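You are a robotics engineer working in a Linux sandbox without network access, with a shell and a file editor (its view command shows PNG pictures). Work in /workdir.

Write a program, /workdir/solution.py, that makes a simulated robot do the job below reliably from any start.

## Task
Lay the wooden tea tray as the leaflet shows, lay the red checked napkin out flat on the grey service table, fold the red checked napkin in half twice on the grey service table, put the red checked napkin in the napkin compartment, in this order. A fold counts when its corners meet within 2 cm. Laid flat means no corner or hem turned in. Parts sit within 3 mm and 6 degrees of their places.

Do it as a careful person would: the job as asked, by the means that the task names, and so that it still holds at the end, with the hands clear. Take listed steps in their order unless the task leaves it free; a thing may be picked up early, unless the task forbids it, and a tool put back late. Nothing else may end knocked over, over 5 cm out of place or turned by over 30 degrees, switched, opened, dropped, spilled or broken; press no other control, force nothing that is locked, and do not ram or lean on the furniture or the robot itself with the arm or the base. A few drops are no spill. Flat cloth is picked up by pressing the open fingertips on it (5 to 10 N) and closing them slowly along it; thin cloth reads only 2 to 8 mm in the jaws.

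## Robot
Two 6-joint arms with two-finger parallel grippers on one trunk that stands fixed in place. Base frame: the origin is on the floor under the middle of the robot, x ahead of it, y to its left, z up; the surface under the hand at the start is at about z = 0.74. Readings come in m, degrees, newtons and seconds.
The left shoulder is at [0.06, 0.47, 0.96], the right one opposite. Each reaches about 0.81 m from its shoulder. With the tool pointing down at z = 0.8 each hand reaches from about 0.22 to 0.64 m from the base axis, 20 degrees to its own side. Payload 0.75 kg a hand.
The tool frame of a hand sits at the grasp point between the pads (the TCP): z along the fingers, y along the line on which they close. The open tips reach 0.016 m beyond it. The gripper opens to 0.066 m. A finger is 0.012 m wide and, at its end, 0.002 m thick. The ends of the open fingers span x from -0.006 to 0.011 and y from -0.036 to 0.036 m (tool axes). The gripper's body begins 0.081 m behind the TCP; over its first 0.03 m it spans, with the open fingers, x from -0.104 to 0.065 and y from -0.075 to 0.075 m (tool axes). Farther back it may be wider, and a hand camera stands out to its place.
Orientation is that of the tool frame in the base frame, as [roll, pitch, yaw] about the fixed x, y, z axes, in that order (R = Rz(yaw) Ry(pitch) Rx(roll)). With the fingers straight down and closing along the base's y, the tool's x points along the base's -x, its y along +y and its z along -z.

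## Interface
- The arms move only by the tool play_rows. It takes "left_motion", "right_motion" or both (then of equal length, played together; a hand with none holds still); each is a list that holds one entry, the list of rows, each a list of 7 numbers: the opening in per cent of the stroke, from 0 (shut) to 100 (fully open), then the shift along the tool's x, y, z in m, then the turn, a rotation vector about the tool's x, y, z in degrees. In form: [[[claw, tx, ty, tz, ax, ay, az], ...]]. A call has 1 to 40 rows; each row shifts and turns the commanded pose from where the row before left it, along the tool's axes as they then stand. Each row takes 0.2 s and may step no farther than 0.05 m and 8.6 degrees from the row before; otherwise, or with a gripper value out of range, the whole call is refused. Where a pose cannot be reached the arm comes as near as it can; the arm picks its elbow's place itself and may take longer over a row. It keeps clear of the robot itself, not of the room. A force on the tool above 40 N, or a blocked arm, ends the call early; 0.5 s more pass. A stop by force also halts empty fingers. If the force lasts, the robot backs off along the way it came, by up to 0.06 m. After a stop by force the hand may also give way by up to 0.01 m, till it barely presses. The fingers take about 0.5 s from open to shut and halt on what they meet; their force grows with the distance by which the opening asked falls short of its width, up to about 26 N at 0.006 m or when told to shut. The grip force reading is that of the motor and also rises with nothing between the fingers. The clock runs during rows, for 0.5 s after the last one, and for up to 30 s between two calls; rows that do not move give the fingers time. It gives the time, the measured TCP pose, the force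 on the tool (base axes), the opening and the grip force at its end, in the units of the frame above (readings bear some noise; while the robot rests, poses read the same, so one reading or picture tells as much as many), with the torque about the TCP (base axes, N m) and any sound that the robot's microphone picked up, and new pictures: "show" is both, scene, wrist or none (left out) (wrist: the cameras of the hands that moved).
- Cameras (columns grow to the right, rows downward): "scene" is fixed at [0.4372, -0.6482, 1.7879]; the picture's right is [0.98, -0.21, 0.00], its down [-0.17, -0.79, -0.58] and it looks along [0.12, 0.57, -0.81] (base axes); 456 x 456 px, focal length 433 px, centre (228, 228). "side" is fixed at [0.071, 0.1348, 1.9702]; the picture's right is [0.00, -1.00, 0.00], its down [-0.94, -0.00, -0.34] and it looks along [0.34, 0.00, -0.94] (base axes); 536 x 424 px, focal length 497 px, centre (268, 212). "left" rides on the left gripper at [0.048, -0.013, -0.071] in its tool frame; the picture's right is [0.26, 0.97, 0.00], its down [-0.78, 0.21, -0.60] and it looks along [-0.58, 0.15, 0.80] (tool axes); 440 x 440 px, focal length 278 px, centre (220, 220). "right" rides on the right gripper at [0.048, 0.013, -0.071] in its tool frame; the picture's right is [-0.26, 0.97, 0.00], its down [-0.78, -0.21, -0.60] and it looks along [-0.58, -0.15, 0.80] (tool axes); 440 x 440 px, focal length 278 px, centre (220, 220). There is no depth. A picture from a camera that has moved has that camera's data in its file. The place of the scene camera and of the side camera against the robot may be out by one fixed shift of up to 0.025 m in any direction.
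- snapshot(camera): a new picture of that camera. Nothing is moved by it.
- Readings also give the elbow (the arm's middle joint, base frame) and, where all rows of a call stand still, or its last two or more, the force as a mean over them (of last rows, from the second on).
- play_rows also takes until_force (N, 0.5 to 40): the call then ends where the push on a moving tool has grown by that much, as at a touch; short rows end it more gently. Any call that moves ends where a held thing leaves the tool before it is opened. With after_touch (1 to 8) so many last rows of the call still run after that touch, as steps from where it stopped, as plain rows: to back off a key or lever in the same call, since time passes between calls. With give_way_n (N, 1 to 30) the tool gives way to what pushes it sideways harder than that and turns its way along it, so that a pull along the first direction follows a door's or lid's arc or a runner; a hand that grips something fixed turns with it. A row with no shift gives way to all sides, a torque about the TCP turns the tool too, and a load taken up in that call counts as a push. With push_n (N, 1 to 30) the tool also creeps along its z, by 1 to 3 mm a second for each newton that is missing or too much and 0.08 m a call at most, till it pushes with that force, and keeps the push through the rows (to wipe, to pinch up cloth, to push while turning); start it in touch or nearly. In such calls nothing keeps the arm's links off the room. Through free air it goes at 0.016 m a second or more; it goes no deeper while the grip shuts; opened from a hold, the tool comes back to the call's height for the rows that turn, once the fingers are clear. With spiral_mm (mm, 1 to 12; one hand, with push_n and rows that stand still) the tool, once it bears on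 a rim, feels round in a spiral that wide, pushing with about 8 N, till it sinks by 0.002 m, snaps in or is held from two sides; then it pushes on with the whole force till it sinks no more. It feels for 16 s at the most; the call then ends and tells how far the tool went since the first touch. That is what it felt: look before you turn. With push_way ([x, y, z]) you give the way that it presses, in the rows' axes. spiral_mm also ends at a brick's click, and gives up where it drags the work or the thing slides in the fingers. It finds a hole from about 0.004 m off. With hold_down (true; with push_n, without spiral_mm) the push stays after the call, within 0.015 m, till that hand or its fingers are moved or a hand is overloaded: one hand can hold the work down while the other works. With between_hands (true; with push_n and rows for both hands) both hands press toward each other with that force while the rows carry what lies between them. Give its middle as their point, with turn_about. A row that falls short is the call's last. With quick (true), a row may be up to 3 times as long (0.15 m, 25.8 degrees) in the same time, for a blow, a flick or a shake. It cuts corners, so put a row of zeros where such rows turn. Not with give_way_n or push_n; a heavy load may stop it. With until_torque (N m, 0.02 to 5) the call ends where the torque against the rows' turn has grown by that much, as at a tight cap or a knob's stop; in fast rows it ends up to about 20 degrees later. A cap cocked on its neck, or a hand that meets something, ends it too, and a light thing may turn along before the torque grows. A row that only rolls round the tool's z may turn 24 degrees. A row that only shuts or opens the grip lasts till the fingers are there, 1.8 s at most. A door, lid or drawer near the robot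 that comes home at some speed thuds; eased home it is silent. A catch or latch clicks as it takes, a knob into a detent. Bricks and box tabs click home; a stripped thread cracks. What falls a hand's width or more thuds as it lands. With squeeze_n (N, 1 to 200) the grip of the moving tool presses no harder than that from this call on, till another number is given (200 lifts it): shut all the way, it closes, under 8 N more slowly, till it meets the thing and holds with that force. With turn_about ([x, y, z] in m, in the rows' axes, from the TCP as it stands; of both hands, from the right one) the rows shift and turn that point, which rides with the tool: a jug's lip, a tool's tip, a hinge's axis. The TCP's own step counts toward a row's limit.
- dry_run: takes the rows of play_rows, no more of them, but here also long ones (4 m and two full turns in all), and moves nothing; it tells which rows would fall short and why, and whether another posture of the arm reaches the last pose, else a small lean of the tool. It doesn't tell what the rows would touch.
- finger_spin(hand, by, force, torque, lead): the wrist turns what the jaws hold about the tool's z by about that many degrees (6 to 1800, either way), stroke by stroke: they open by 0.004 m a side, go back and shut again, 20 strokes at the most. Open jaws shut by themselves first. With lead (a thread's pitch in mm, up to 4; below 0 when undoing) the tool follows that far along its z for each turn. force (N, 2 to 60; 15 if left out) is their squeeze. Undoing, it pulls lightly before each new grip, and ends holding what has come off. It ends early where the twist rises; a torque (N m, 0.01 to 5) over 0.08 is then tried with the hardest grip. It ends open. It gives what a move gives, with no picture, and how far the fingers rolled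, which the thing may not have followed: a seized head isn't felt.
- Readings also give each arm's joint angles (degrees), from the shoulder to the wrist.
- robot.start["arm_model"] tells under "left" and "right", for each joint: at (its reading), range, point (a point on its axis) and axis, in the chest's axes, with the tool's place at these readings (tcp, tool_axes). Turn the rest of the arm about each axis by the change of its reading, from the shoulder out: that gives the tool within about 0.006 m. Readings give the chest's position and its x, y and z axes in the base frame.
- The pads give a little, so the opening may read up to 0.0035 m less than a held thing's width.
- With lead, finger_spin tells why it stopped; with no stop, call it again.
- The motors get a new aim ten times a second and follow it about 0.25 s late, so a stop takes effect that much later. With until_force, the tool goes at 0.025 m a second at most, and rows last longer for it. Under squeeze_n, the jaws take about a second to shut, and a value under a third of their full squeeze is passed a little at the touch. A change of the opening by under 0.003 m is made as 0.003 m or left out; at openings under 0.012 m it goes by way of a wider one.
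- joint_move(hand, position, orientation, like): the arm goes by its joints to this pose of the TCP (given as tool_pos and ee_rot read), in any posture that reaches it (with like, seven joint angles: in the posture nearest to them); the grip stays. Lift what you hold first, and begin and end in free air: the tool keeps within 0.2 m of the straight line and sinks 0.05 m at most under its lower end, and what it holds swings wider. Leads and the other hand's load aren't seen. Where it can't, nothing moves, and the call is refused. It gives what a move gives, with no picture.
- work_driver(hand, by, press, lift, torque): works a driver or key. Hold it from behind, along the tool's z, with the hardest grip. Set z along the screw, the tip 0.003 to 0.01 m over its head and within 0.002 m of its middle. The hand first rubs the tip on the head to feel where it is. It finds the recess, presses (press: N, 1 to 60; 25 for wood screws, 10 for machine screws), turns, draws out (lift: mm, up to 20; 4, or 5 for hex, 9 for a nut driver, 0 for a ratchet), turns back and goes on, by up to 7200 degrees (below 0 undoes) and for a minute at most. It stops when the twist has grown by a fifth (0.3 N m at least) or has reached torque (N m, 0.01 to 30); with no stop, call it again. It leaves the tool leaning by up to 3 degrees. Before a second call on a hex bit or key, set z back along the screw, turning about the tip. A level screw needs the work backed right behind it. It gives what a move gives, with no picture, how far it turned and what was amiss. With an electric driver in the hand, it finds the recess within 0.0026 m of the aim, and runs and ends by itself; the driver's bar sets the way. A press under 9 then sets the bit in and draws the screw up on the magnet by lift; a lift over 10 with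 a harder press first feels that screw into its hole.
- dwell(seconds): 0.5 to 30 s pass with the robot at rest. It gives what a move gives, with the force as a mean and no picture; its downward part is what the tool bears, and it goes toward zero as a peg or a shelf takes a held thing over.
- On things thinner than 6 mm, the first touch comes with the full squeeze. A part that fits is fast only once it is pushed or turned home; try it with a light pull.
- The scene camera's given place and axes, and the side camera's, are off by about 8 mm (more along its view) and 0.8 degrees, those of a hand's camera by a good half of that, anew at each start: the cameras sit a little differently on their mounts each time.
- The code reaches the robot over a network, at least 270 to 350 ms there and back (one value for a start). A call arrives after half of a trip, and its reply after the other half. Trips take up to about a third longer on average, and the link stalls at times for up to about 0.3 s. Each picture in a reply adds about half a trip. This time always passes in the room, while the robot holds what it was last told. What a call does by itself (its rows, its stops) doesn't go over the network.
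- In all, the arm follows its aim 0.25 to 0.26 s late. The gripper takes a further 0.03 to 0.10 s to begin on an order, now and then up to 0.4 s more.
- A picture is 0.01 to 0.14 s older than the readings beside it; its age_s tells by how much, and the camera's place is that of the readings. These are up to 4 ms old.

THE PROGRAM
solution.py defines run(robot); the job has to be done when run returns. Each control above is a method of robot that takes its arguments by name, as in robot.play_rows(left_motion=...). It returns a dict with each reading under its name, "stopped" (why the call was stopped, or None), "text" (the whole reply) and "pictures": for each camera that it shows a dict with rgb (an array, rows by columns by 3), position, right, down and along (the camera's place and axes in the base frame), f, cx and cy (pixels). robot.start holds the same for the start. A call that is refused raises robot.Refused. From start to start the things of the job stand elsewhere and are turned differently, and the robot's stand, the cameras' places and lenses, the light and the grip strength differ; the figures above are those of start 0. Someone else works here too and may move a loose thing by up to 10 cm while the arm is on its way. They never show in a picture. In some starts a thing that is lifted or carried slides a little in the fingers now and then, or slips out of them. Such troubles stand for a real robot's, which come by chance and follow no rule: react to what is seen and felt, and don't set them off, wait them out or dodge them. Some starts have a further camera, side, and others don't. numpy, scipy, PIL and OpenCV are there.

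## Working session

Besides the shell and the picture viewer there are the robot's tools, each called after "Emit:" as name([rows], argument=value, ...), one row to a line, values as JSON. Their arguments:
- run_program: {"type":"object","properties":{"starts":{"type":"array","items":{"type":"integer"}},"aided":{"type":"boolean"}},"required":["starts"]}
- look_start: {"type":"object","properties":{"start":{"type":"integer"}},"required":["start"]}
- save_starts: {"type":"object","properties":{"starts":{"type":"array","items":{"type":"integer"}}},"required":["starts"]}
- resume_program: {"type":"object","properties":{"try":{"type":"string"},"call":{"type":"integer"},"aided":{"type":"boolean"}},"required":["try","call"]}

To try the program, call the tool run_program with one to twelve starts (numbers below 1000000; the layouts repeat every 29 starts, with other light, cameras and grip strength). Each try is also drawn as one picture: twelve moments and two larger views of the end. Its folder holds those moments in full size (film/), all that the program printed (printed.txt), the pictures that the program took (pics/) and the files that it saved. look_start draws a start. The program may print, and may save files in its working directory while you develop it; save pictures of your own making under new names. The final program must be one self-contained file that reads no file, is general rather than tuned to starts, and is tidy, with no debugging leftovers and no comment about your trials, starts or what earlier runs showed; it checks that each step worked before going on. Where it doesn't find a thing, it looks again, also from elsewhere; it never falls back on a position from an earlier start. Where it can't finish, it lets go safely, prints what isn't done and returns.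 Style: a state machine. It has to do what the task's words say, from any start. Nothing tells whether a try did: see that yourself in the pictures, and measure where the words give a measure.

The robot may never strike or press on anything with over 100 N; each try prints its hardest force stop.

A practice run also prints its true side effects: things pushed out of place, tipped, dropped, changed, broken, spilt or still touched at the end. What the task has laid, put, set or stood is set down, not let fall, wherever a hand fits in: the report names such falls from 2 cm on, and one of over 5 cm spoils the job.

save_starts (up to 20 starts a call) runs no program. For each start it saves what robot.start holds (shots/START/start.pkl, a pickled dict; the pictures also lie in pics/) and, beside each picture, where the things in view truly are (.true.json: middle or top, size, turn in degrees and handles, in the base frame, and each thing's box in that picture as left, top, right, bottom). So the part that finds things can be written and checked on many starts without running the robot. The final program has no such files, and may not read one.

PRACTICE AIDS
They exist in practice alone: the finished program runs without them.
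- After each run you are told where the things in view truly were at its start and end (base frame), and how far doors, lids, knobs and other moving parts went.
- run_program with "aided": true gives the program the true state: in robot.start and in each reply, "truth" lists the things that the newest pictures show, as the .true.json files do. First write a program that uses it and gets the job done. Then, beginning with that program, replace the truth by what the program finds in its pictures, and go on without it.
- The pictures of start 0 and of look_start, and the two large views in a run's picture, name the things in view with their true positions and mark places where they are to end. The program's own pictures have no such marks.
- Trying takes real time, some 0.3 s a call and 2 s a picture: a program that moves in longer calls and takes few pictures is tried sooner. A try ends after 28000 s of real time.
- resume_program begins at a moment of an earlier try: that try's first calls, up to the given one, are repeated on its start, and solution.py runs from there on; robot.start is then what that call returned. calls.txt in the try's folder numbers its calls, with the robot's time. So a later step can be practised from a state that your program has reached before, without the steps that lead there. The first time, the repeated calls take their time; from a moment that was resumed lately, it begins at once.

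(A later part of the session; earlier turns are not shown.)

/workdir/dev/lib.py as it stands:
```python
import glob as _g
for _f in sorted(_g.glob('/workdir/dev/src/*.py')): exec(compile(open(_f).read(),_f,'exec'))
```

```bash
cd /workdir/dev; cat xn.py xo.py e2.py
```

```text
"""napkin experiments: lift and lay twice, then hang from the middle"""
from lib import *
import os,sys,glob,pickle,re
np.set_printoptions(precision=3,suppress=True,linewidth=200)
MOCK=os.getcwd()=='/tmp/mock'
def start_no():
    m=re.search(r'start(\d+)',os.getcwd()); return int(m.group(1)) if m else int(sys.argv[1])
SPH=np.array([[0,y,-.095,.024] for y in(-.052,-.026,0,.026,.052)]+[[-.045,0,-.105,.025],[-.078,0,-.1,.03],[.048,0,-.078,.022],[0,0,-.135,.035],[0,0,-.17,.03],[0,0,-.2,.035],[0,.025,-.055,.022],[0,-.025,-.055,.022],[0,0,-.02,.02]])
def balls(h,P):
    j=joints_of(h,P); el=SHOULDERS[h]+UPPER_ARM*(spin(j[0])@turn([0,-j[1],0]))[:,0]; w=P([0,0,-.2])
    return np.r_[P(SPH[:,:3]),w+np.linspace(.15,1,7)[:,None]*(el-w)],np.r_[SPH[:,3],[.035]*7]
def clearance(K):
    (a,ra),(b,rb)=balls('left',K['left']),balls('right',K['right']); return (np.linalg.norm(a[:,None]-b,axis=2)-ra[:,None]-rb).min()
def plat(P):
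    c,r=hand_balls(P,0.0); d=np.hypot(np.maximum(c[:,0]-PLATFORM_FRONT,0),np.maximum(c[:,2]-PLATFORM_TOP,0)); return (d-r).min()
def fine(h,P): return within_reach(h,P) and joints_of(h,P)[2]>33 and joints_of(h,P)[4]>22 and plat(P)>.010
def tilted(h,point,R):
    ax=np.cross(unit(level(point-SHOULDERS[h])),UP)
    for t in sorted(range(-60,61),key=abs):
        Q=turn(ax*t)@R; P=Pose(point-Q@TIP,Q)
        if within_reach(h,P): return P
    print('  NO TILT',h,point); return Pose(point-R@TIP,R)
def mm(v): return ','.join(str(int(round(x*1000))) for x in v)
class X:
    def __init__(s,robot): s.r=robot; s.rig=Rig(robot)
    def calib(s):
        for f in sorted(glob.glob(f'/workdir/runs/*_start{start_no()}/log.pkl'))[::-1]:
            try: n=[e['notes'] for e in pickle.load(open(f,'rb')) if isinstance(e,dict) and 'cal' in e.get('notes',{})][-1]
            except Exception: continue
            for h in HANDS: a=s.rig[h]; a.offsets,a.shift,p,R=n['cal'][h]; a.mount=Pose(p,R)
            s.tray=Pose(*n['tray']); s.r.note(cal=n['cal'],tray=n['tray']); break
        else: raise Trouble('no calibration')
        s.edge=s.tray.p[0]-.208
    def N(s): return s.r.truth['red checked napkin']
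    def C(s): return np.array(s.N()['own_corners'])
    def say(s,tag,u=None,cam='scene'):
        s.r.tag=tag
        if cam: s.r.snapshot(camera=cam)
        C=s.C(); d=np.linalg.norm(C[:,None]-C,axis=2); R=spin(90-u if u is not None else 0); P=C@R.T
        print('%-9s 0-3 %-7s 1-2 %-7s'%(tag,mm((P[0]-P[3])[:2]),mm((P[1]-P[2])[:2])),*(['2-3 %-7s max %d'%(mm((P[2]-P[3])[:2]),round(d.max()*1000))] if d[0,1]<.2 else []),'z',mm(C[:,2]-.74),'top',round(s.N()['top_z']*1000-740),'open',s.N()['lies_open'],'w',*[round(s.rig[h].opening*1e4) for h in HANDS],'t%.0f'%s.r.last['time'])
    def run(s,K,tag,**kw):
        s.r.tag=tag; st=s.rig.follow({h:[k[h] for k in K] for h in K[0]},**kw); c=min(map(clearance,K)) if len(K[0])>1 else 1
        t=[l for l in s.r.log[-1]['text'].split('\n') if 'short by' in l]
        if st or c<.011 or t: print('  !',tag,round(c*1000),(st or '')[:80],[x[:10]+x[55:120] for x in t])
    def see(s,tag,c,sep=.36,z=.25):
        s.run([Span(np.array([*c,0]),90,sep,(0,0)).poses(z)],tag,opening=FULL_OPENING,rest=1,show=True,step=.04); V=list(s.rig.views.values())
        return None if MOCK else Cloth(V,np.array([*c,0]))
    def edges(s,span,w):
        if MOCK: return {h:(span.end(h)+.01*span.outward(h),.016) for h in HANDS}
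        return look_at_edges(s.rig,span,w)
    def grab(s,span,w,push=6):
        rig=s.rig; G={h:span.upright(h) for h in HANDS}
        pressed=press_down(rig,G,w,push); land={h:rig[h].pose(toe(G[h].R))-span.end(h) for h in HANDS}; gather(rig,HANDS,pressed); R=spin(90-span.bearing)
        new=span.through(*[rig[h].pose(toe(G[h].R)) for h in HANDS])
        s.run([new.poses(.03)],s.r.tag,opening=0,step=.008,rest=1)
        print('  grab land',*[mm(R@land[h]) for h in HANDS],'shut',*[mm((R@(new.end(h)-span.end(h)))[:2]) for h in HANDS],'w',*[round(rig[h].opening*1e4) for h in HANDS],'len',round(new.length*1000))
        if min(rig[h].opening for h in HANDS)<.0007: raise Trouble('no pinch')
        return new
    def rolled(s,span,h,z,want):
        P=span.upright(h,z); ax=heading(span.bearing)
        for r in sorted(range(-60,61),key=lambda r:abs(r-want)):
            Q=P.turned(turn(r*ax),span.end(h,z))
            if within_reach(h,Q): return Q
        print('  NOREACH',h,span.centre,z); return P
    def lay(s,end,way,prof,roll=0,tag='lay'):
        sg=np.sign(np.cross(heading(end.bearing),-UP)@-way)
        K=[{h:s.rolled(replace(end,centre=end.centre-d*way),h,z,sg*roll*min(1,i)) for h in HANDS} for i,(d,z) in enumerate(prof)]
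        s.run([{h:K[0][h].raised(.012) for h in HANDS},K[0]],tag,step=.025,rest=1)
        if tag.endswith('!'): s.say('hang',end.bearing)
        s.run(K[1:],tag,step=.02,rest=1); return K[-1]
    def relift(s,end,way,back=.10):
        s.run([replace(end,centre=end.centre-f*back*way).poses(z) for f,z in((.3,.08),(1,.175))],'relift',step=.03)
    def release(s,P,way):
        s.rig.grip(P,.022,1); s.run([{h:P[h].shifted(a*way+u*UP) for h in P} for a,u in((.012,.006),(.03,.025),(.02,.13))],s.r.tag,step=.015)
    def fold1(s,shift,prof,x=.455,y=.06):
        s.see('start',(.42,.05)); C=s.C()[[1,2,0,3]]
        span=Span(None,0,0,(8,8)).through(C[2:].mean(0),C[:2].mean(0)); span.length-=.03; span.centre=span.centre-shift*heading(span.bearing-90)
        s.r.tag='pinch'; E=s.edges(span,.045); span=s.grab(span.through(*[E[h][0]-.012*span.outward(h) for h in HANDS]),.045)
        end=replace(span,centre=np.array([x,y,0]),bearing=90,leans=(10,20)); way=heading(0)
        s.run([replace(span,leans=(12,18)).poses(.17)],'F1 up',step=.025)
        s.release(s.lay(end,way,prof,tag='F1'),way); cl=s.see('F1 done',(x-.06,y)); s.say('F1 done'); return cl
    def leaning(s,span):
        for a,b in sorted(product(range(-20,21,2),range(8,45,2)),key=lambda l:(l[0]-4)**2+l[1]**2):
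            t=replace(span,leans=(a,b)); K=[{h:t.upright(h,z) for h in HANDS} for z in(0,.055)]
            if all(fine(h,k[h]) for k in K for h in HANDS) and clearance(K[0])>.014: return t
        print('  NOLEANS'); return replace(span,leans=(-9,32))
    def fold2(s,w,far,lays,push=6,heel=.5):
        C=s.C() if not MOCK else np.array([[.295,.22,.74],[.295,-.10,.74],[.295,-.10,.74],[.295,.22,.74]])
        A,B=C[[0,3]].mean(0) if norm(C[0]-C[3])<.014 else C[0]-[0,.002,0],C[[1,2]].mean(0); e=unit(np.cross(level(A-B),UP)); mid=(A+B)/2
        span=s.leaning(Span(None,0,0,(0,20),(True,False)).through(mid+.15*e,mid+.0*e))
        s.run([{'left':span.pose('left',.16).shifted(np.array([.02,.08,0])),'right':span.pose('right',.16).shifted(np.array([0,-.06,0]))}],'pinch2',opening=w,step=.04)
        E=s.edges(span,w); strip=E['right'][1]
        span=s.leaning(span.through(E['left'][0]-far*e,E['right'][0]+np.clip(heel*strip,.005,.009)*e))
        print('  F2 near',mm([(E['right'][0]-mid)@e]),'strip',mm([strip]),'far',mm([(E['left'][0]-mid)@e]),'leans',span.leans,'b %.1f'%span.bearing)
        span=s.grab(span,w,push); way=heading(180); end=replace(span,centre=np.array([max(.28,s.edge+.025),-.012,0]),bearing=90)
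        top=end.centre-.24*way
        s.run([span.poses(.18)]+[replace(span,centre=span.centre+f*(level(top-span.centre)),bearing=span.bearing+f*(90-span.bearing)).poses(.18) for f in(.25,.5,.75)],'F2 up',step=.025)
        for k,(prof,roll,tension) in enumerate(lays):
            if k: s.relift(end,way)
            P=s.lay(replace(end,length=end.length+tension),way,prof,roll,'F2'+'!'*(k==0)); s.say('F2 lay%d'%k)
        s.release(P,way); s.run([{'left':P['left'].shifted(np.array([0,.12,.2])),'right':P['right'].shifted(np.array([0,-.05,.2]))}],'F2 off',step=.04)
        cl=s.see('F2 done',(end.centre[0]+.1,0),.32,.2); s.say('F2 done'); return cl
    def middle(s,cl):
        if MOCK: return np.array([.28,.065,.74]),heading(-45)
        c=cl.corners[np.argmax((cl.corners-s.C().mean(0))@unit(level(cl.centre-s.C().mean(0))))]; return c,unit(level(s.C().mean(0)-c))
    def take(s,cl,mode):
        rig=s.rig; h='right'; tip,n=s.middle(cl); s.r.tag='take'
        if mode=='scoop':
            pin,w,drop=.035,.049,.003; inner=at_height(tip+pin*n,TABLE_Z+.002); f=min((bearing(n)+90,bearing(n)-90),key=lambda a:abs(wrap(a-60)))
            make=lambda l:standing_on(inner-w/2*n,facing(f,l)).turned(turn(-np.degrees(drop/w)*np.cross(UP,n)),inner)
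        else:
            pin,w=.022,.044; f=min((bearing(n),bearing(n)+180),key=lambda a:abs(wrap(a-70))); make=lambda l:standing_on(at_height(tip+pin*n,TABLE_Z+.002),facing(f,l))
        l=next((l for l in range(6,45) if all(fine(h,P) for P in(make(l),make(l).raised(.04),make(l).shifted(.03*n)))),30); G=make(l)
        rig.travel(h,G.raised(.04),opening=w,rest=1,show=True); pressed=press_down(rig,{h:G},w,7); gather(rig,[h],pressed,n if mode=='scoop' else None); w0=rig[h].opening
        p=at_height(rig[h].pose(TIP),TABLE_Z); R=facing(f,l); reach=norm(level(s.C().mean(0)-p)) if not MOCK else .2
        s.run([{h:tilted(h,p+.03*UP,R)}],'take',opening=0,step=.01,rest=1,show=True); print('  take',mode,'lean',l,'w',round(w0*1e4),round(rig[h].opening*1e4),'reach',round(reach*1000))
        if rig[h].opening<.0007: raise Trouble('no hold')
        s.run([{h:tilted(h,p+d*n+z*UP,R)} for d,z in((.03,.11),(.09,.18),(.15,.225))],'hoist',step=.03,rest=1); return n,R,pin
    def hang_lay(s,held,middle,b,travel,tag):
        n,R,pin=held; h='right'; way=heading(b); R=spin(wrap(b-bearing(n),180))@R; E=at_height(middle-pin*way,TABLE_Z); L=.228-pin; up=middle[2]-TABLE_Z
        K=[{h:tilted(h,E-d*way+(z+up)*UP,R)} for d,z in((travel,L+.035),(travel,L+.008),(travel-.04,L-.008),(.65*L,.75*L),(.38*L,.51*L),(.15*L,.24*L),(0,.016))]
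        s.run(K[:1],tag,step=.03,rest=2); s.say('hang',b+90); s.run(K[1:],tag,step=.02,rest=1); s.say(tag+' low',b+90)
        s.rig.grip([h],.022,2); s.run([{h:K[-1][h].shifted(pin*a*way+z*UP)} for a,z in((.7,.022),(.7,.12))],tag,step=.012)
"""napkin experiments: second fold laid toward the tray, carried by the spine"""
from xn import *
Y=np.array([0,1.,0]); EX=np.array([1.,0,0])
class X2(X):
    def close(s,G,pressed,to,shift={}):
        rig=s.rig; rows={}
        for h in G:
            widths=np.r_[np.linspace(rig[h].claw,max(to[h],.0125),8 if rig[h].claw>.03 else 3),2*[max(to[h],.004)]]; d=rig[h].pose.R.T@shift.get(h,0*UP)
            rows[h]=[[100*b/FULL_OPENING*(b>.01),*d*(a-b)/2,0,0,0] for a,b in zip(widths,widths[1:])]; rig[h].direction[1]=-1
        return rig.play(rows,**pressed)
    def land(s,G,w,push,across,tol=.0025):
        rig=s.rig; A=dict(G); log=[]
        for k in range(2):
            pressed=press_down(rig,A,w,push); err={h:(rig[h].pose(toe(G[h].R))-G[h](toe(G[h].R)))@across for h in G}; log.append(mm(err.values()))
            if max(map(abs,err.values()))<tol or k: break
            A={h:A[h].shifted(-.7*err[h]*across) for h in G}; rig.follow({h:[rig[h].pose.raised(.014)] for h in G},step=.01)
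        return pressed,log
    def fold1(s,left,comb,x,y):
        rig=s.rig; s.see('start',(.42,.05)); C=s.C()[[1,2,0,3]]; w=.045
        span=Span(None,0,0,(left[1],8)).through(C[2:].mean(0),C[:2].mean(0)); span.length-=.03
        s.r.tag='pinch'; E=s.edges(span,w); span=span.through(E['left'][0]-left[0]*span.outward('left'),E['right'][0]-.012*span.outward('right'))
        G={h:span.upright(h) for h in HANDS}; pressed,log=s.land(G,w,6,heading(span.bearing-90)); s.close(G,pressed,dict(left=0,right=0))
        span=span.through(*[rig[h].pose(toe(G[h].R)) for h in HANDS]); s.run([span.poses(.03)],'pinch',opening=0,step=.008,rest=1)
        print('  F1 land',*log,'w',*[round(rig[h].opening*1e4) for h in HANDS])
        if min(rig[h].opening for h in HANDS)<.0007: raise Trouble('no pinch')
        end=replace(span,centre=np.array([x,y,0]),bearing=90,leans=(left[1]+2,20)); way=EX
        s.run([replace(span,leans=(left[1]+4,18)).poses(.17)],'F1 up',step=.025)
        P=s.lay(end,way,((.26,.165),(.21,.145),(.16,.128),(.10,.09),(.04,.037),(0,.012)),tag='F1'); s.say('F1 low')
        if comb: rig.grip(P,.022,1); s.run([{h:P[h].shifted(a*way+u*UP) for h in P} for a,u in((.004,-.004),(comb,-.004),(comb+.006,.02),(.02,.13))],'F1',step=.008)
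        else: s.release(P,way)
        cl=s.see('F1 done',(x-.06,y)); s.say('F1 done'); return cl
    def fold2(s,w,far,deeper,lays,aim=-.001,push=6):
        rig=s.rig; C=s.C() if not MOCK else np.array([[.295,.22,.74],[.295,-.10,.74],[.295,-.10,.74],[.295,.22,.74]])
        A,B=C[[0,3]].mean(0) if norm(C[0]-C[3])<.014 else C[0]-[0,.002,0],C[[1,2]].mean(0); n=unit(level(A-B)); e=np.cross(n,UP); mid=(A+B)/2+aim*n
        span=s.leaning(Span(None,0,0,(0,20),(True,False)).through(mid+.15*e-.001*n,mid+.0*e))
        s.run([{'left':span.pose('left',.16).shifted(np.array([.02,.08,0])),'right':span.pose('right',.16).shifted(np.array([0,-.06,0]))}],'pinch2',opening=w,step=.04)
        E=s.edges(span,w); strip=E['right'][1]; heel=E['right'][0]+np.clip(.45*strip,.005,.009)*e; deeper=deeper and deeper+strip-(heel-E['right'][0])@e
        span=s.leaning(span.through(E['left'][0]-far*e,heel+deeper*e)); first=span.through(span.end('left'),heel)
        G={h:first.upright(h) for h in HANDS}; pressed,log=s.land(G,w,push,n); s.r.snapshot(camera='right'); s.r.snapshot(camera='left')
        s.close(G,pressed,dict(left=0,right=.014 if deeper else 0))
        if deeper:
            h='right'; s.r.snapshot(camera=h); P=rig[h].pose; T=Pose(at_height(P.p+deeper*e,G[h].p[2]),G[h].R)
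            rig.go(h,Pose(at_height(P.p,G[h].p[2]+.006),G[h].R),T.raised(.006),T.raised(-.003),opening=.019,step=.006,rest=1); rig.grip([h],.019,2,**pressed); s.r.snapshot(camera=h); s.close([h],pressed,{h:0})
        new=span.through(*[rig[h].pose(toe(G[h].R)) for h in HANDS]); off=[mm([(new.end(h)-span.end(h))@n,(new.end(h)-span.end(h))@e]) for h in HANDS]; span=new
        s.run([span.poses(.03)],'pinch2',opening=0,step=.008,rest=1)
        print('  F2 strip',mm([strip]),'leans',span.leans,'land',*log,'shut',*off,'w',*[round(rig[h].opening*1e4) for h in HANDS],'len',mm([span.length]))
        if min(rig[h].opening for h in HANDS)<.0007: raise Trouble('no pinch')
        way=-Y; end=replace(span,centre=np.array([span.centre[0],-.015,0]),bearing=0)
        s.run([span.poses(.18)],'F2 up',step=.025); prof=((.215,.158),(.17,.138),(.13,.118),(.085,.08),(.035,.035),(0,.012))
        for k,(roll,drift) in enumerate(lays):
            if k: s.relift(end,way)
            K=[{h:s.rolled(replace(end,centre=end.centre-d*(way+drift*EX)),h,z,roll*(h=='right')) for h in HANDS} for d,z in prof]
            s.run([{h:K[0][h].raised(.012) for h in HANDS},K[0]],'F2',step=.025,rest=1)
            if k==0: s.say('hang',180)
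            s.run(K[1:],'F2',step=.02,rest=1); s.say('F2 lay%d'%k,180)
        P=K[-1]; s.release(P,way); s.run([{'left':P['left'].shifted(np.array([0,.2,.2])),'right':P['right'].shifted(np.array([0,-.1,.2]))}],'F2 off',step=.04)
        cl=s.see('F2 done',(end.centre[0],.06),.32,.2); s.say('F2 done',180); return cl
    def carry(s,cl,pin,drop=.002,push=7,z=.045,out=.009):
        rig=s.rig; h='right'; s.r.tag='take'; box=s.tray(COMPARTMENT)
        n=heading(cl.yaw+90) if not MOCK else Y; c=cl.centre if not MOCK else np.array([.37,.06,.74]); edge=c-n*(cl.edge(c,-n,.015)[0] if not MOCK else .08); f=bearing(n)-90
        w=pin+out; inner=at_height(edge+pin*n,TABLE_Z+.003); make=lambda l:standing_on(inner-w/2*n,facing(f,l)).turned(turn(-np.degrees(drop/w)*np.cross(UP,n)),inner)
        l=next((l for l in range(0,45,2) if all(fine(h,P) for P in(make(l),make(l).raised(.04),make(l).shifted(.02*n)))),30); G=make(l)
        rig.travel(h,G.raised(.05),opening=w,rest=1,show=True); pressed,log=s.land({h:G},w,push,n,1); s.r.snapshot(camera=h); s.close([h],pressed,{h:0},{h:n}); w0=rig[h].opening; s.say('C shut',180)
        p=at_height(rig[h].pose(TIP),TABLE_Z); R=facing(f,l); R0=facing(0,l); one=lambda q,z,R=R0:{h:tilted(h,at_height(q,TABLE_Z+z),R)}
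        s.run([one(p-.008*n,.03,R)],'take',opening=0,step=.008,rest=1,show=True); print('  take lean',l,log,'w',round(w0*1e4),round(rig[h].opening*1e4)); s.say('C lift',180)
        if rig[h].opening<.0007: raise Trouble('no hold')
        E=box-(.088-pin)*Y; s.run([one(box+.17*Y,z),one(box+.07*Y,z),one(box-.02*Y,z-.005),one(E,.018)],'carry',step=.02,rest=1); s.say('C low',180)
        P=one(E,.018)[h]; rig.grip([h],.022,2); s.run([{h:P.shifted(-pin*.7*Y).raised(u)} for u in(.022,.12)],'carry',step=.012)
        s.r.tag='C done'; rig.travel(h,viewpoint(rig[h],box,.28,0,0),opening=FULL_OPENING,rest=1,show=True); rig.park(h); s.say('C done',180); print('  in box',mm((s.N()['centre']-box)[:2]))
from xo import X2,start_no,MOCK
STARTS=[8,9,15,17,21,25,37,38,44,46,50,54]
def run(robot):
    s=X2(robot); s.calib(); k=STARTS.index(start_no())
    left=((.012,8),(.006,0))[k%2]; comb=(0,.022)[k//2%2]; w=(.046,.056)[k//6]; deeper=(0,.003,.003)[k%3]; pin=(.02,.026,.032)[k//4]
    print('left',left,'comb',comb,'w',w,'deeper',deeper,'pin',pin,'tray',s.tray.p)
    s.fold1(left,comb,max(.44,s.edge+.18),.06)
    cl=s.fold2(w,.011,deeper,[(0,0),(30,0)] if k%4<2 else [(30,0),(30,-.15)])
    s.rig.park('left'); s.carry(cl,pin)
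```

Emit:
run_program(starts=[8,9,15,17,21,25,37,38,44,46,50,54], aided=true)

```text
start 8: the program ran to its end; ended at 140 s after 64 calls; force stops 0; side effects: none; picture: runs/024_start8/film.png
truly, at the start (base frame, m): small steel teapot middle [0.56, 0.443, 0.78], turned 32.0 degrees; tea infuser middle [0.292, 0.388, 0.764], turned -69.0 degrees; teapot lid middle [0.387, 0.442, 0.755], turned -68.0 degrees; clay cup middle [0.42, 0.318, 0.771], turned -158.0 degrees; red checked napkin middle [0.433, 0.08, 0.741], its own corners [[0.254, 0.235, 0.741], [0.279, -0.087, 0.741], [0.601, -0.069, 0.744], [0.576, 0.253, 0.741]], 100% lying open; grey service table top [0.52, 0.04, 0.74], turned -90.0 degrees; napkin compartment top [0.319, -0.305, 0.746], turned -90.0 degrees; wooden tea tray middle [0.388, -0.305, 0.753], turned -90.0 degrees
truly, at the end (base frame, m): small steel teapot middle [0.56, 0.443, 0.78], turned 32.0 degrees; tea infuser middle [0.292, 0.388, 0.764], turned -69.0 degrees; teapot lid middle [0.387, 0.442, 0.755], turned -68.0 degrees; clay cup middle [0.42, 0.318, 0.771], turned -158.0 degrees; red checked napkin middle [0.33, -0.311, 0.75], its own corners [[0.239, -0.219, 0.747], [0.285, -0.229, 0.747], [0.299, -0.224, 0.747], [0.258, -0.218, 0.747]], 28% lying open; grey service table top [0.52, 0.04, 0.74], turned -90.0 degrees; napkin compartment top [0.319, -0.305, 0.746], turned -90.0 degrees; wooden tea tray middle [0.388, -0.305, 0.753], turned -90.0 degrees
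  in box 12,-5 | real 471

start 9: the program ran to its end; ended at 78 s after 38 calls; force stops 0; side effects: bt napkin is still touched; picture: runs/024_start9/film.png
truly, at the start (base frame, m): small steel teapot middle [0.533, 0.534, 0.78], turned -125.0 degrees; tea infuser middle [0.425, 0.307, 0.764], turned 35.0 degrees; teapot lid middle [0.285, 0.337, 0.755], turned 0.0 degrees; clay cup middle [0.36, 0.516, 0.771], turned 153.0 degrees; red checked napkin middle [0.439, 0.065, 0.74], its own corners [[0.236, 0.186, 0.741], [0.317, -0.126, 0.741], [0.631, -0.052, 0.741], [0.55, 0.261, 0.741]], 100% lying open; grey service table top [0.57, 0.09, 0.74], turned -90.0 degrees; napkin compartment top [0.369, -0.255, 0.746], turned -90.0 degrees; wooden tea tray middle [0.438, -0.255, 0.753], turned -90.0 degrees
truly, at the end (base frame, m): small steel teapot middle [0.533, 0.534, 0.78], turned -125.0 degrees; tea infuser middle [0.425, 0.307, 0.764], turned 35.0 degrees; teapot lid middle [0.285, 0.337, 0.755], turned 0.0 degrees; clay cup middle [0.36, 0.516, 0.771], turned 153.0 degrees; red checked napkin middle [0.393, 0.049, 0.746], its own corners [[0.302, 0.204, 0.741], [0.344, -0.109, 0.742], [0.347, -0.117, 0.741], [0.305, 0.189, 0.741]], 48% lying open; grey service table top [0.57, 0.09, 0.74], turned -90.0 degrees; napkin compartment top [0.369, -0.255, 0.746], turned -90.0 degrees; wooden tea tray middle [0.438, -0.255, 0.753], turned -90.0 degrees; tea tray leaflet middle [0.774, -0.092, 0.873], turned -92.0 degrees
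Traceback (most recent call last):
  File "/workdir/dev/harness.py", line 27, in run
    try: fn(r)
         ~~^^^
  File "solution.py", line 10, in run
    cl=s.fold2(w,.011,deeper,[(0,0),(30,0)] if k%4<2 else [(30,0),(30,-.15)])
  File "/workdir/dev/xo.py", line 47, in fold2
    if min(rig[h].opening for h in HANDS)<.0007: raise Trouble('no pinch')
                                                 ^^^^^^^^^^^^^^^^^^^^^^^^^
lib.Trouble: no pinch
lib.Trouble: no pinch | real 251

start 15: the program ran to its end; ended at 136 s after 63 calls; force stops 0; side effects: none; picture: runs/024_start15/film.png
truly, at the start (base frame, m): small steel teapot middle [0.591, 0.38, 0.78], turned -140.0 degrees; tea infuser middle [0.345, 0.328, 0.764], turned -103.0 degrees; teapot lid middle [0.457, 0.404, 0.755], turned -177.0 degrees; clay cup middle [0.439, 0.546, 0.771], turned 44.0 degrees; red checked napkin middle [0.467, 0.069, 0.74], its own corners [[0.267, 0.196, 0.741], [0.339, -0.119, 0.741], [0.655, -0.053, 0.746], [0.583, 0.262, 0.741]], 100% lying open; grey service table top [0.57, 0.09, 0.74], turned -90.0 degrees; napkin compartment top [0.369, -0.255, 0.746], turned -90.0 degrees; wooden tea tray middle [0.438, -0.255, 0.753], turned -90.0 degrees
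truly, at the end (base frame, m): small steel teapot middle [0.591, 0.38, 0.78], turned -140.0 degrees; tea infuser middle [0.345, 0.328, 0.764], turned -103.0 degrees; teapot lid middle [0.457, 0.404, 0.755], turned -177.0 degrees; clay cup middle [0.439, 0.546, 0.771], turned 44.0 degrees; red checked napkin middle [0.366, -0.248, 0.749], its own corners [[0.269, -0.182, 0.747], [0.306, -0.176, 0.747], [0.291, -0.168, 0.747], [0.293, -0.167, 0.749]], 29% lying open; grey service table top [0.57, 0.09, 0.74], turned -90.0 degrees; napkin compartment top [0.369, -0.255, 0.746], turned -90.0 degrees; wooden tea tray middle [0.438, -0.255, 0.753], turned -90.0 degrees
  in box -2,9 | real 432

start 17: the program ran to its end; ended at 66 s after 27 calls; force stops 0; side effects: bt napkin is still touched; picture: runs/024_start17/film.png
truly, at the start (base frame, m): small steel teapot middle [0.604, 0.325, 0.78], turned -82.0 degrees; tea infuser middle [0.387, 0.353, 0.764], turned -89.0 degrees; teapot lid middle [0.368, 0.518, 0.755], turned 15.0 degrees; clay cup middle [0.497, 0.596, 0.771], turned 27.0 degrees; red checked napkin middle [0.412, 0.103, 0.74], its own corners [[0.209, 0.225, 0.74], [0.289, -0.088, 0.741], [0.604, -0.014, 0.741], [0.523, 0.299, 0.741]], 100% lying open; grey service table top [0.57, 0.09, 0.74], turned -90.0 degrees; napkin compartment top [0.369, -0.255, 0.746], turned -90.0 degrees; wooden tea tray middle [0.438, -0.255, 0.753], turned -90.0 degrees
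truly, at the end (base frame, m): small steel teapot middle [0.604, 0.325, 0.78], turned -82.0 degrees; tea infuser middle [0.387, 0.353, 0.764], turned -89.0 degrees; teapot lid middle [0.368, 0.518, 0.755], turned 15.0 degrees; clay cup middle [0.497, 0.596, 0.771], turned 27.0 degrees; red checked napkin middle [0.394, 0.05, 0.748], its own corners [[0.318, 0.21, 0.741], [0.341, -0.104, 0.742], [0.342, -0.11, 0.741], [0.318, 0.199, 0.741]], 47% lying open; grey service table top [0.57, 0.09, 0.74], turned -90.0 degrees; napkin compartment top [0.369, -0.255, 0.746], turned -90.0 degrees; wooden tea tray middle [0.438, -0.255, 0.753], turned -90.0 degrees; tea tray leaflet middle [0.781, -0.093, 0.873], turned -87.0 degrees
Traceback (most recent call last):
  File "/workdir/dev/harness.py", line 27, in run
    try: fn(r)
         ~~^^^
  File "solution.py", line 10, in run
    cl=s.fold2(w,.011,deeper,[(0,0),(30,0)] if k%4<2 else [(30,0),(30,-.15)])
  File "/workdir/dev/xo.py", line 47, in fold2
    if min(rig[h].opening for h in HANDS)<.0007: raise Trouble('no pinch')
                                                 ^^^^^^^^^^^^^^^^^^^^^^^^^
lib.Trouble: no pinch
lib.Trouble: no pinch | real 193

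start 21: the program ran to its end; ended at 71 s after 32 calls; force stops 0; side effects: bt napkin is still touched; picture: runs/024_start21/film.png
truly, at the start (base frame, m): small steel teapot middle [0.552, 0.508, 0.78], turned -7.0 degrees; tea infuser middle [0.471, 0.34, 0.764], turned 47.0 degrees; teapot lid middle [0.632, 0.29, 0.755], turned 68.0 degrees; clay cup middle [0.289, 0.48, 0.771], turned 123.0 degrees; red checked napkin middle [0.453, 0.127, 0.74], its own corners [[0.279, 0.287, 0.741], [0.294, -0.035, 0.741], [0.617, -0.027, 0.741], [0.602, 0.296, 0.741]], 100% lying open; grey service table top [0.57, 0.09, 0.74], turned -90.0 degrees; napkin compartment top [0.369, -0.255, 0.746], turned -90.0 degrees; wooden tea tray middle [0.438, -0.255, 0.753], turned -90.0 degrees
truly, at the end (base frame, m): small steel teapot middle [0.552, 0.508, 0.78], turned -7.0 degrees; tea infuser middle [0.471, 0.34, 0.764], turned 47.0 degrees; teapot lid middle [0.632, 0.29, 0.755], turned 68.0 degrees; clay cup middle [0.289, 0.48, 0.771], turned 123.0 degrees; red checked napkin middle [0.387, 0.066, 0.744], its own corners [[0.311, 0.222, 0.741], [0.312, -0.078, 0.741], [0.314, -0.076, 0.741], [0.317, 0.215, 0.741]], 45% lying open; grey service table top [0.57, 0.09, 0.74], turned -90.0 degrees; napkin compartment top [0.369, -0.255, 0.746], turned -90.0 degrees; wooden tea tray middle [0.438, -0.255, 0.753], turned -90.0 degrees; tea tray leaflet middle [0.768, 0.002, 0.873], turned -86.0 degrees
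Traceback (most recent call last):
  File "/workdir/dev/harness.py", line 27, in run
    try: fn(r)
         ~~^^^
  File "solution.py", line 10, in run
    cl=s.fold2(w,.011,deeper,[(0,0),(30,0)] if k%4<2 else [(30,0),(30,-.15)])
  File "/workdir/dev/xo.py", line 47, in fold2
    if min(rig[h].opening for h in HANDS)<.0007: raise Trouble('no pinch')
                                                 ^^^^^^^^^^^^^^^^^^^^^^^^^
lib.Trouble: no pinch
lib.Trouble: no pinch | real 226

start 25: the program ran to its end; ended at 146 s after 62 calls; force stops 0; side effects: none; picture: runs/024_start25/film.png
truly, at the start (base frame, m): small steel teapot middle [0.621, 0.435, 0.78], turned 65.0 degrees; tea infuser middle [0.486, 0.322, 0.764], turned 172.0 degrees; teapot lid middle [0.316, 0.312, 0.755], turned 99.0 degrees; clay cup middle [0.493, 0.578, 0.771], turned -99.0 degrees; red checked napkin middle [0.468, 0.088, 0.74], its own corners [[0.337, 0.285, 0.741], [0.276, -0.033, 0.741], [0.592, -0.1, 0.741], [0.653, 0.217, 0.741]], 100% lying open; grey service table top [0.57, 0.09, 0.74], turned -90.0 degrees; napkin compartment top [0.369, -0.255, 0.746], turned -90.0 degrees; wooden tea tray middle [0.438, -0.255, 0.753], turned -90.0 degrees
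truly, at the end (base frame, m): small steel teapot middle [0.621, 0.435, 0.78], turned 65.0 degrees; tea infuser middle [0.486, 0.322, 0.764], turned 172.0 degrees; teapot lid middle [0.316, 0.312, 0.755], turned 99.0 degrees; clay cup middle [0.493, 0.578, 0.771], turned -99.0 degrees; red checked napkin middle [0.364, -0.248, 0.749], its own corners [[0.271, -0.198, 0.747], [0.29, -0.157, 0.747], [0.292, -0.163, 0.75], [0.316, -0.165, 0.751]], 28% lying open; grey service table top [0.57, 0.09, 0.74], turned -90.0 degrees; napkin compartment top [0.369, -0.255, 0.746], turned -90.0 degrees; wooden tea tray middle [0.438, -0.255, 0.753], turned -90.0 degrees
  in box -4,11 | real 482

start 37: the program ran to its end; ended at 144 s after 55 calls; force stops 0; side effects: none; picture: runs/024_start37/film.png
truly, at the start (base frame, m): small steel teapot middle [0.56, 0.443, 0.78], turned 32.0 degrees; tea infuser middle [0.292, 0.388, 0.764], turned -69.0 degrees; teapot lid middle [0.387, 0.442, 0.755], turned -68.0 degrees; clay cup middle [0.42, 0.318, 0.771], turned -158.0 degrees; red checked napkin middle [0.433, 0.08, 0.741], its own corners [[0.254, 0.235, 0.741], [0.279, -0.087, 0.741], [0.601, -0.069, 0.744], [0.576, 0.253, 0.741]], 100% lying open; grey service table top [0.52, 0.04, 0.74], turned -90.0 degrees; napkin compartment top [0.319, -0.305, 0.746], turned -90.0 degrees; wooden tea tray middle [0.388, -0.305, 0.753], turned -90.0 degrees
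truly, at the end (base frame, m): small steel teapot middle [0.56, 0.443, 0.78], turned 32.0 degrees; tea infuser middle [0.292, 0.388, 0.764], turned -69.0 degrees; teapot lid middle [0.387, 0.442, 0.755], turned -68.0 degrees; clay cup middle [0.42, 0.318, 0.771], turned -158.0 degrees; red checked napkin middle [0.331, -0.295, 0.752], its own corners [[0.223, -0.232, 0.747], [0.235, -0.236, 0.747], [0.358, -0.178, 0.778], [0.345, -0.192, 0.765]], 32% lying open; grey service table top [0.52, 0.04, 0.74], turned -90.0 degrees; napkin compartment top [0.319, -0.305, 0.746], turned -90.0 degrees; wooden tea tray middle [0.388, -0.305, 0.753], turned -90.0 degrees
  in box 12,10 | real 463

start 38: the program ran to its end; ended at 146 s after 64 calls; force stops 0; side effects: none; picture: runs/024_start38/film.png
truly, at the start (base frame, m): small steel teapot middle [0.533, 0.534, 0.78], turned -125.0 degrees; tea infuser middle [0.425, 0.307, 0.764], turned 35.0 degrees; teapot lid middle [0.285, 0.337, 0.755], turned 0.0 degrees; clay cup middle [0.36, 0.516, 0.771], turned 153.0 degrees; red checked napkin middle [0.439, 0.065, 0.74], its own corners [[0.236, 0.186, 0.741], [0.317, -0.126, 0.741], [0.631, -0.052, 0.741], [0.55, 0.261, 0.741]], 100% lying open; grey service table top [0.57, 0.09, 0.74], turned -90.0 degrees; napkin compartment top [0.369, -0.255, 0.746], turned -90.0 degrees; wooden tea tray middle [0.438, -0.255, 0.753], turned -90.0 degrees
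truly, at the end (base frame, m): small steel teapot middle [0.533, 0.534, 0.78], turned -125.0 degrees; tea infuser middle [0.425, 0.307, 0.764], turned 35.0 degrees; teapot lid middle [0.285, 0.337, 0.755], turned 0.0 degrees; clay cup middle [0.36, 0.516, 0.771], turned 153.0 degrees; red checked napkin middle [0.375, -0.256, 0.752], its own corners [[0.296, -0.18, 0.747], [0.329, -0.172, 0.747], [0.314, -0.171, 0.747], [0.302, -0.169, 0.747]], 26% lying open; grey service table top [0.57, 0.09, 0.74], turned -90.0 degrees; napkin compartment top [0.369, -0.255, 0.746], turned -90.0 degrees; wooden tea tray middle [0.438, -0.255, 0.753], turned -90.0 degrees
  in box 5,-1 | real 481

start 44: the program ran to its end; ended at 152 s after 62 calls; force stops 0; side effects: none; picture: runs/024_start44/film.png
truly, at the start (base frame, m): small steel teapot middle [0.591, 0.38, 0.78], turned -140.0 degrees; tea infuser middle [0.345, 0.328, 0.764], turned -103.0 degrees; teapot lid middle [0.457, 0.404, 0.755], turned -177.0 degrees; clay cup middle [0.439, 0.546, 0.771], turned 44.0 degrees; red checked napkin middle [0.467, 0.069, 0.74], its own corners [[0.267, 0.196, 0.741], [0.339, -0.119, 0.741], [0.655, -0.053, 0.746], [0.583, 0.262, 0.741]], 100% lying open; grey service table top [0.57, 0.09, 0.74], turned -90.0 degrees; napkin compartment top [0.369, -0.255, 0.746], turned -90.0 degrees; wooden tea tray middle [0.438, -0.255, 0.753], turned -90.0 degrees
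truly, at the end (base frame, m): small steel teapot middle [0.591, 0.38, 0.78], turned -140.0 degrees; tea infuser middle [0.345, 0.328, 0.764], turned -103.0 degrees; teapot lid middle [0.457, 0.404, 0.755], turned -177.0 degrees; clay cup middle [0.439, 0.546, 0.771], turned 44.0 degrees; red checked napkin middle [0.37, -0.251, 0.75], its own corners [[0.284, -0.177, 0.747], [0.297, -0.174, 0.747], [0.303, -0.157, 0.747], [0.308, -0.175, 0.749]], 28% lying open; grey service table top [0.57, 0.09, 0.74], turned -90.0 degrees; napkin compartment top [0.369, -0.255, 0.746], turned -90.0 degrees; wooden tea tray middle [0.438, -0.255, 0.753], turned -90.0 degrees
  in box 1,6 | real 531

start 46: the program ran to its end; ended at 132 s after 57 calls; force stops 0; side effects: none; picture: runs/024_start46/film.png
truly, at the start (base frame, m): small steel teapot middle [0.604, 0.325, 0.78], turned -82.0 degrees; tea infuser middle [0.387, 0.353, 0.764], turned -89.0 degrees; teapot lid middle [0.368, 0.518, 0.755], turned 15.0 degrees; clay cup middle [0.497, 0.596, 0.771], turned 27.0 degrees; red checked napkin middle [0.412, 0.103, 0.74], its own corners [[0.209, 0.225, 0.74], [0.289, -0.088, 0.741], [0.604, -0.014, 0.741], [0.523, 0.299, 0.741]], 100% lying open; grey service table top [0.57, 0.09, 0.74], turned -90.0 degrees; napkin compartment top [0.369, -0.255, 0.746], turned -90.0 degrees; wooden tea tray middle [0.438, -0.255, 0.753], turned -90.0 degrees
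truly, at the end (base frame, m): small steel teapot middle [0.604, 0.325, 0.78], turned -82.0 degrees; tea infuser middle [0.387, 0.353, 0.764], turned -89.0 degrees; teapot lid middle [0.368, 0.518, 0.755], turned 15.0 degrees; clay cup middle [0.497, 0.596, 0.771], turned 27.0 degrees; red checked napkin middle [0.374, -0.263, 0.75], its own corners [[0.285, -0.182, 0.747], [0.31, -0.186, 0.747], [0.307, -0.187, 0.747], [0.298, -0.183, 0.748]], 27% lying open; grey service table top [0.57, 0.09, 0.74], turned -90.0 degrees; napkin compartment top [0.369, -0.255, 0.746], turned -90.0 degrees; wooden tea tray middle [0.438, -0.255, 0.753], turned -90.0 degrees
  in box 3,-10 | real 435

start 50: the program ran to its end; ended at 147 s after 64 calls; force stops 0; side effects: none; picture: runs/024_start50/film.png
truly, at the start (base frame, m): small steel teapot middle [0.552, 0.508, 0.78], turned -7.0 degrees; tea infuser middle [0.471, 0.34, 0.764], turned 47.0 degrees; teapot lid middle [0.632, 0.29, 0.755], turned 68.0 degrees; clay cup middle [0.289, 0.48, 0.771], turned 123.0 degrees; red checked napkin middle [0.453, 0.127, 0.74], its own corners [[0.279, 0.287, 0.741], [0.294, -0.035, 0.741], [0.617, -0.027, 0.741], [0.602, 0.296, 0.741]], 100% lying open; grey service table top [0.57, 0.09, 0.74], turned -90.0 degrees; napkin compartment top [0.369, -0.255, 0.746], turned -90.0 degrees; wooden tea tray middle [0.438, -0.255, 0.753], turned -90.0 degrees; tea tray leaflet middle [0.768, 0.002, 0.873], turned -86.0 degrees
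truly, at the end (base frame, m): small steel teapot middle [0.552, 0.508, 0.78], turned -7.0 degrees; tea infuser middle [0.471, 0.34, 0.764], turned 47.0 degrees; teapot lid middle [0.632, 0.29, 0.755], turned 68.0 degrees; clay cup middle [0.289, 0.48, 0.771], turned 123.0 degrees; red checked napkin middle [0.368, -0.258, 0.75], its own corners [[0.269, -0.193, 0.76], [0.303, -0.183, 0.747], [0.306, -0.182, 0.747], [0.286, -0.182, 0.747]], 28% lying open; grey service table top [0.57, 0.09, 0.74], turned -90.0 degrees; napkin compartment top [0.369, -0.255, 0.746], turned -90.0 degrees; wooden tea tray middle [0.438, -0.255, 0.753], turned -90.0 degrees
  in box -3,-1 | real 467

start 54: the program ran to its end; ended at 151 s after 64 calls; force stops 0; side effects: none; picture: runs/024_start54/film.png
truly, at the start (base frame, m): small steel teapot middle [0.621, 0.435, 0.78], turned 65.0 degrees; tea infuser middle [0.486, 0.322, 0.764], turned 172.0 degrees; teapot lid middle [0.316, 0.312, 0.755], turned 99.0 degrees; clay cup middle [0.493, 0.578, 0.771], turned -99.0 degrees; red checked napkin middle [0.468, 0.088, 0.74], its own corners [[0.337, 0.285, 0.741], [0.276, -0.033, 0.741], [0.592, -0.1, 0.741], [0.653, 0.217, 0.741]], 100% lying open; grey service table top [0.57, 0.09, 0.74], turned -90.0 degrees; napkin compartment top [0.369, -0.255, 0.746], turned -90.0 degrees; wooden tea tray middle [0.438, -0.255, 0.753], turned -90.0 degrees
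truly, at the end (base frame, m): small steel teapot middle [0.621, 0.435, 0.78], turned 65.0 degrees; tea infuser middle [0.486, 0.322, 0.764], turned 172.0 degrees; teapot lid middle [0.316, 0.312, 0.755], turned 99.0 degrees; clay cup middle [0.493, 0.578, 0.771], turned -99.0 degrees; red checked napkin middle [0.359, -0.247, 0.75], its own corners [[0.269, -0.191, 0.748], [0.278, -0.181, 0.747], [0.279, -0.162, 0.747], [0.272, -0.197, 0.747]], 28% lying open; grey service table top [0.57, 0.09, 0.74], turned -90.0 degrees; napkin compartment top [0.369, -0.255, 0.746], turned -90.0 degrees; wooden tea tray middle [0.438, -0.255, 0.753], turned -90.0 degrees
  in box -9,12 | real 501
```

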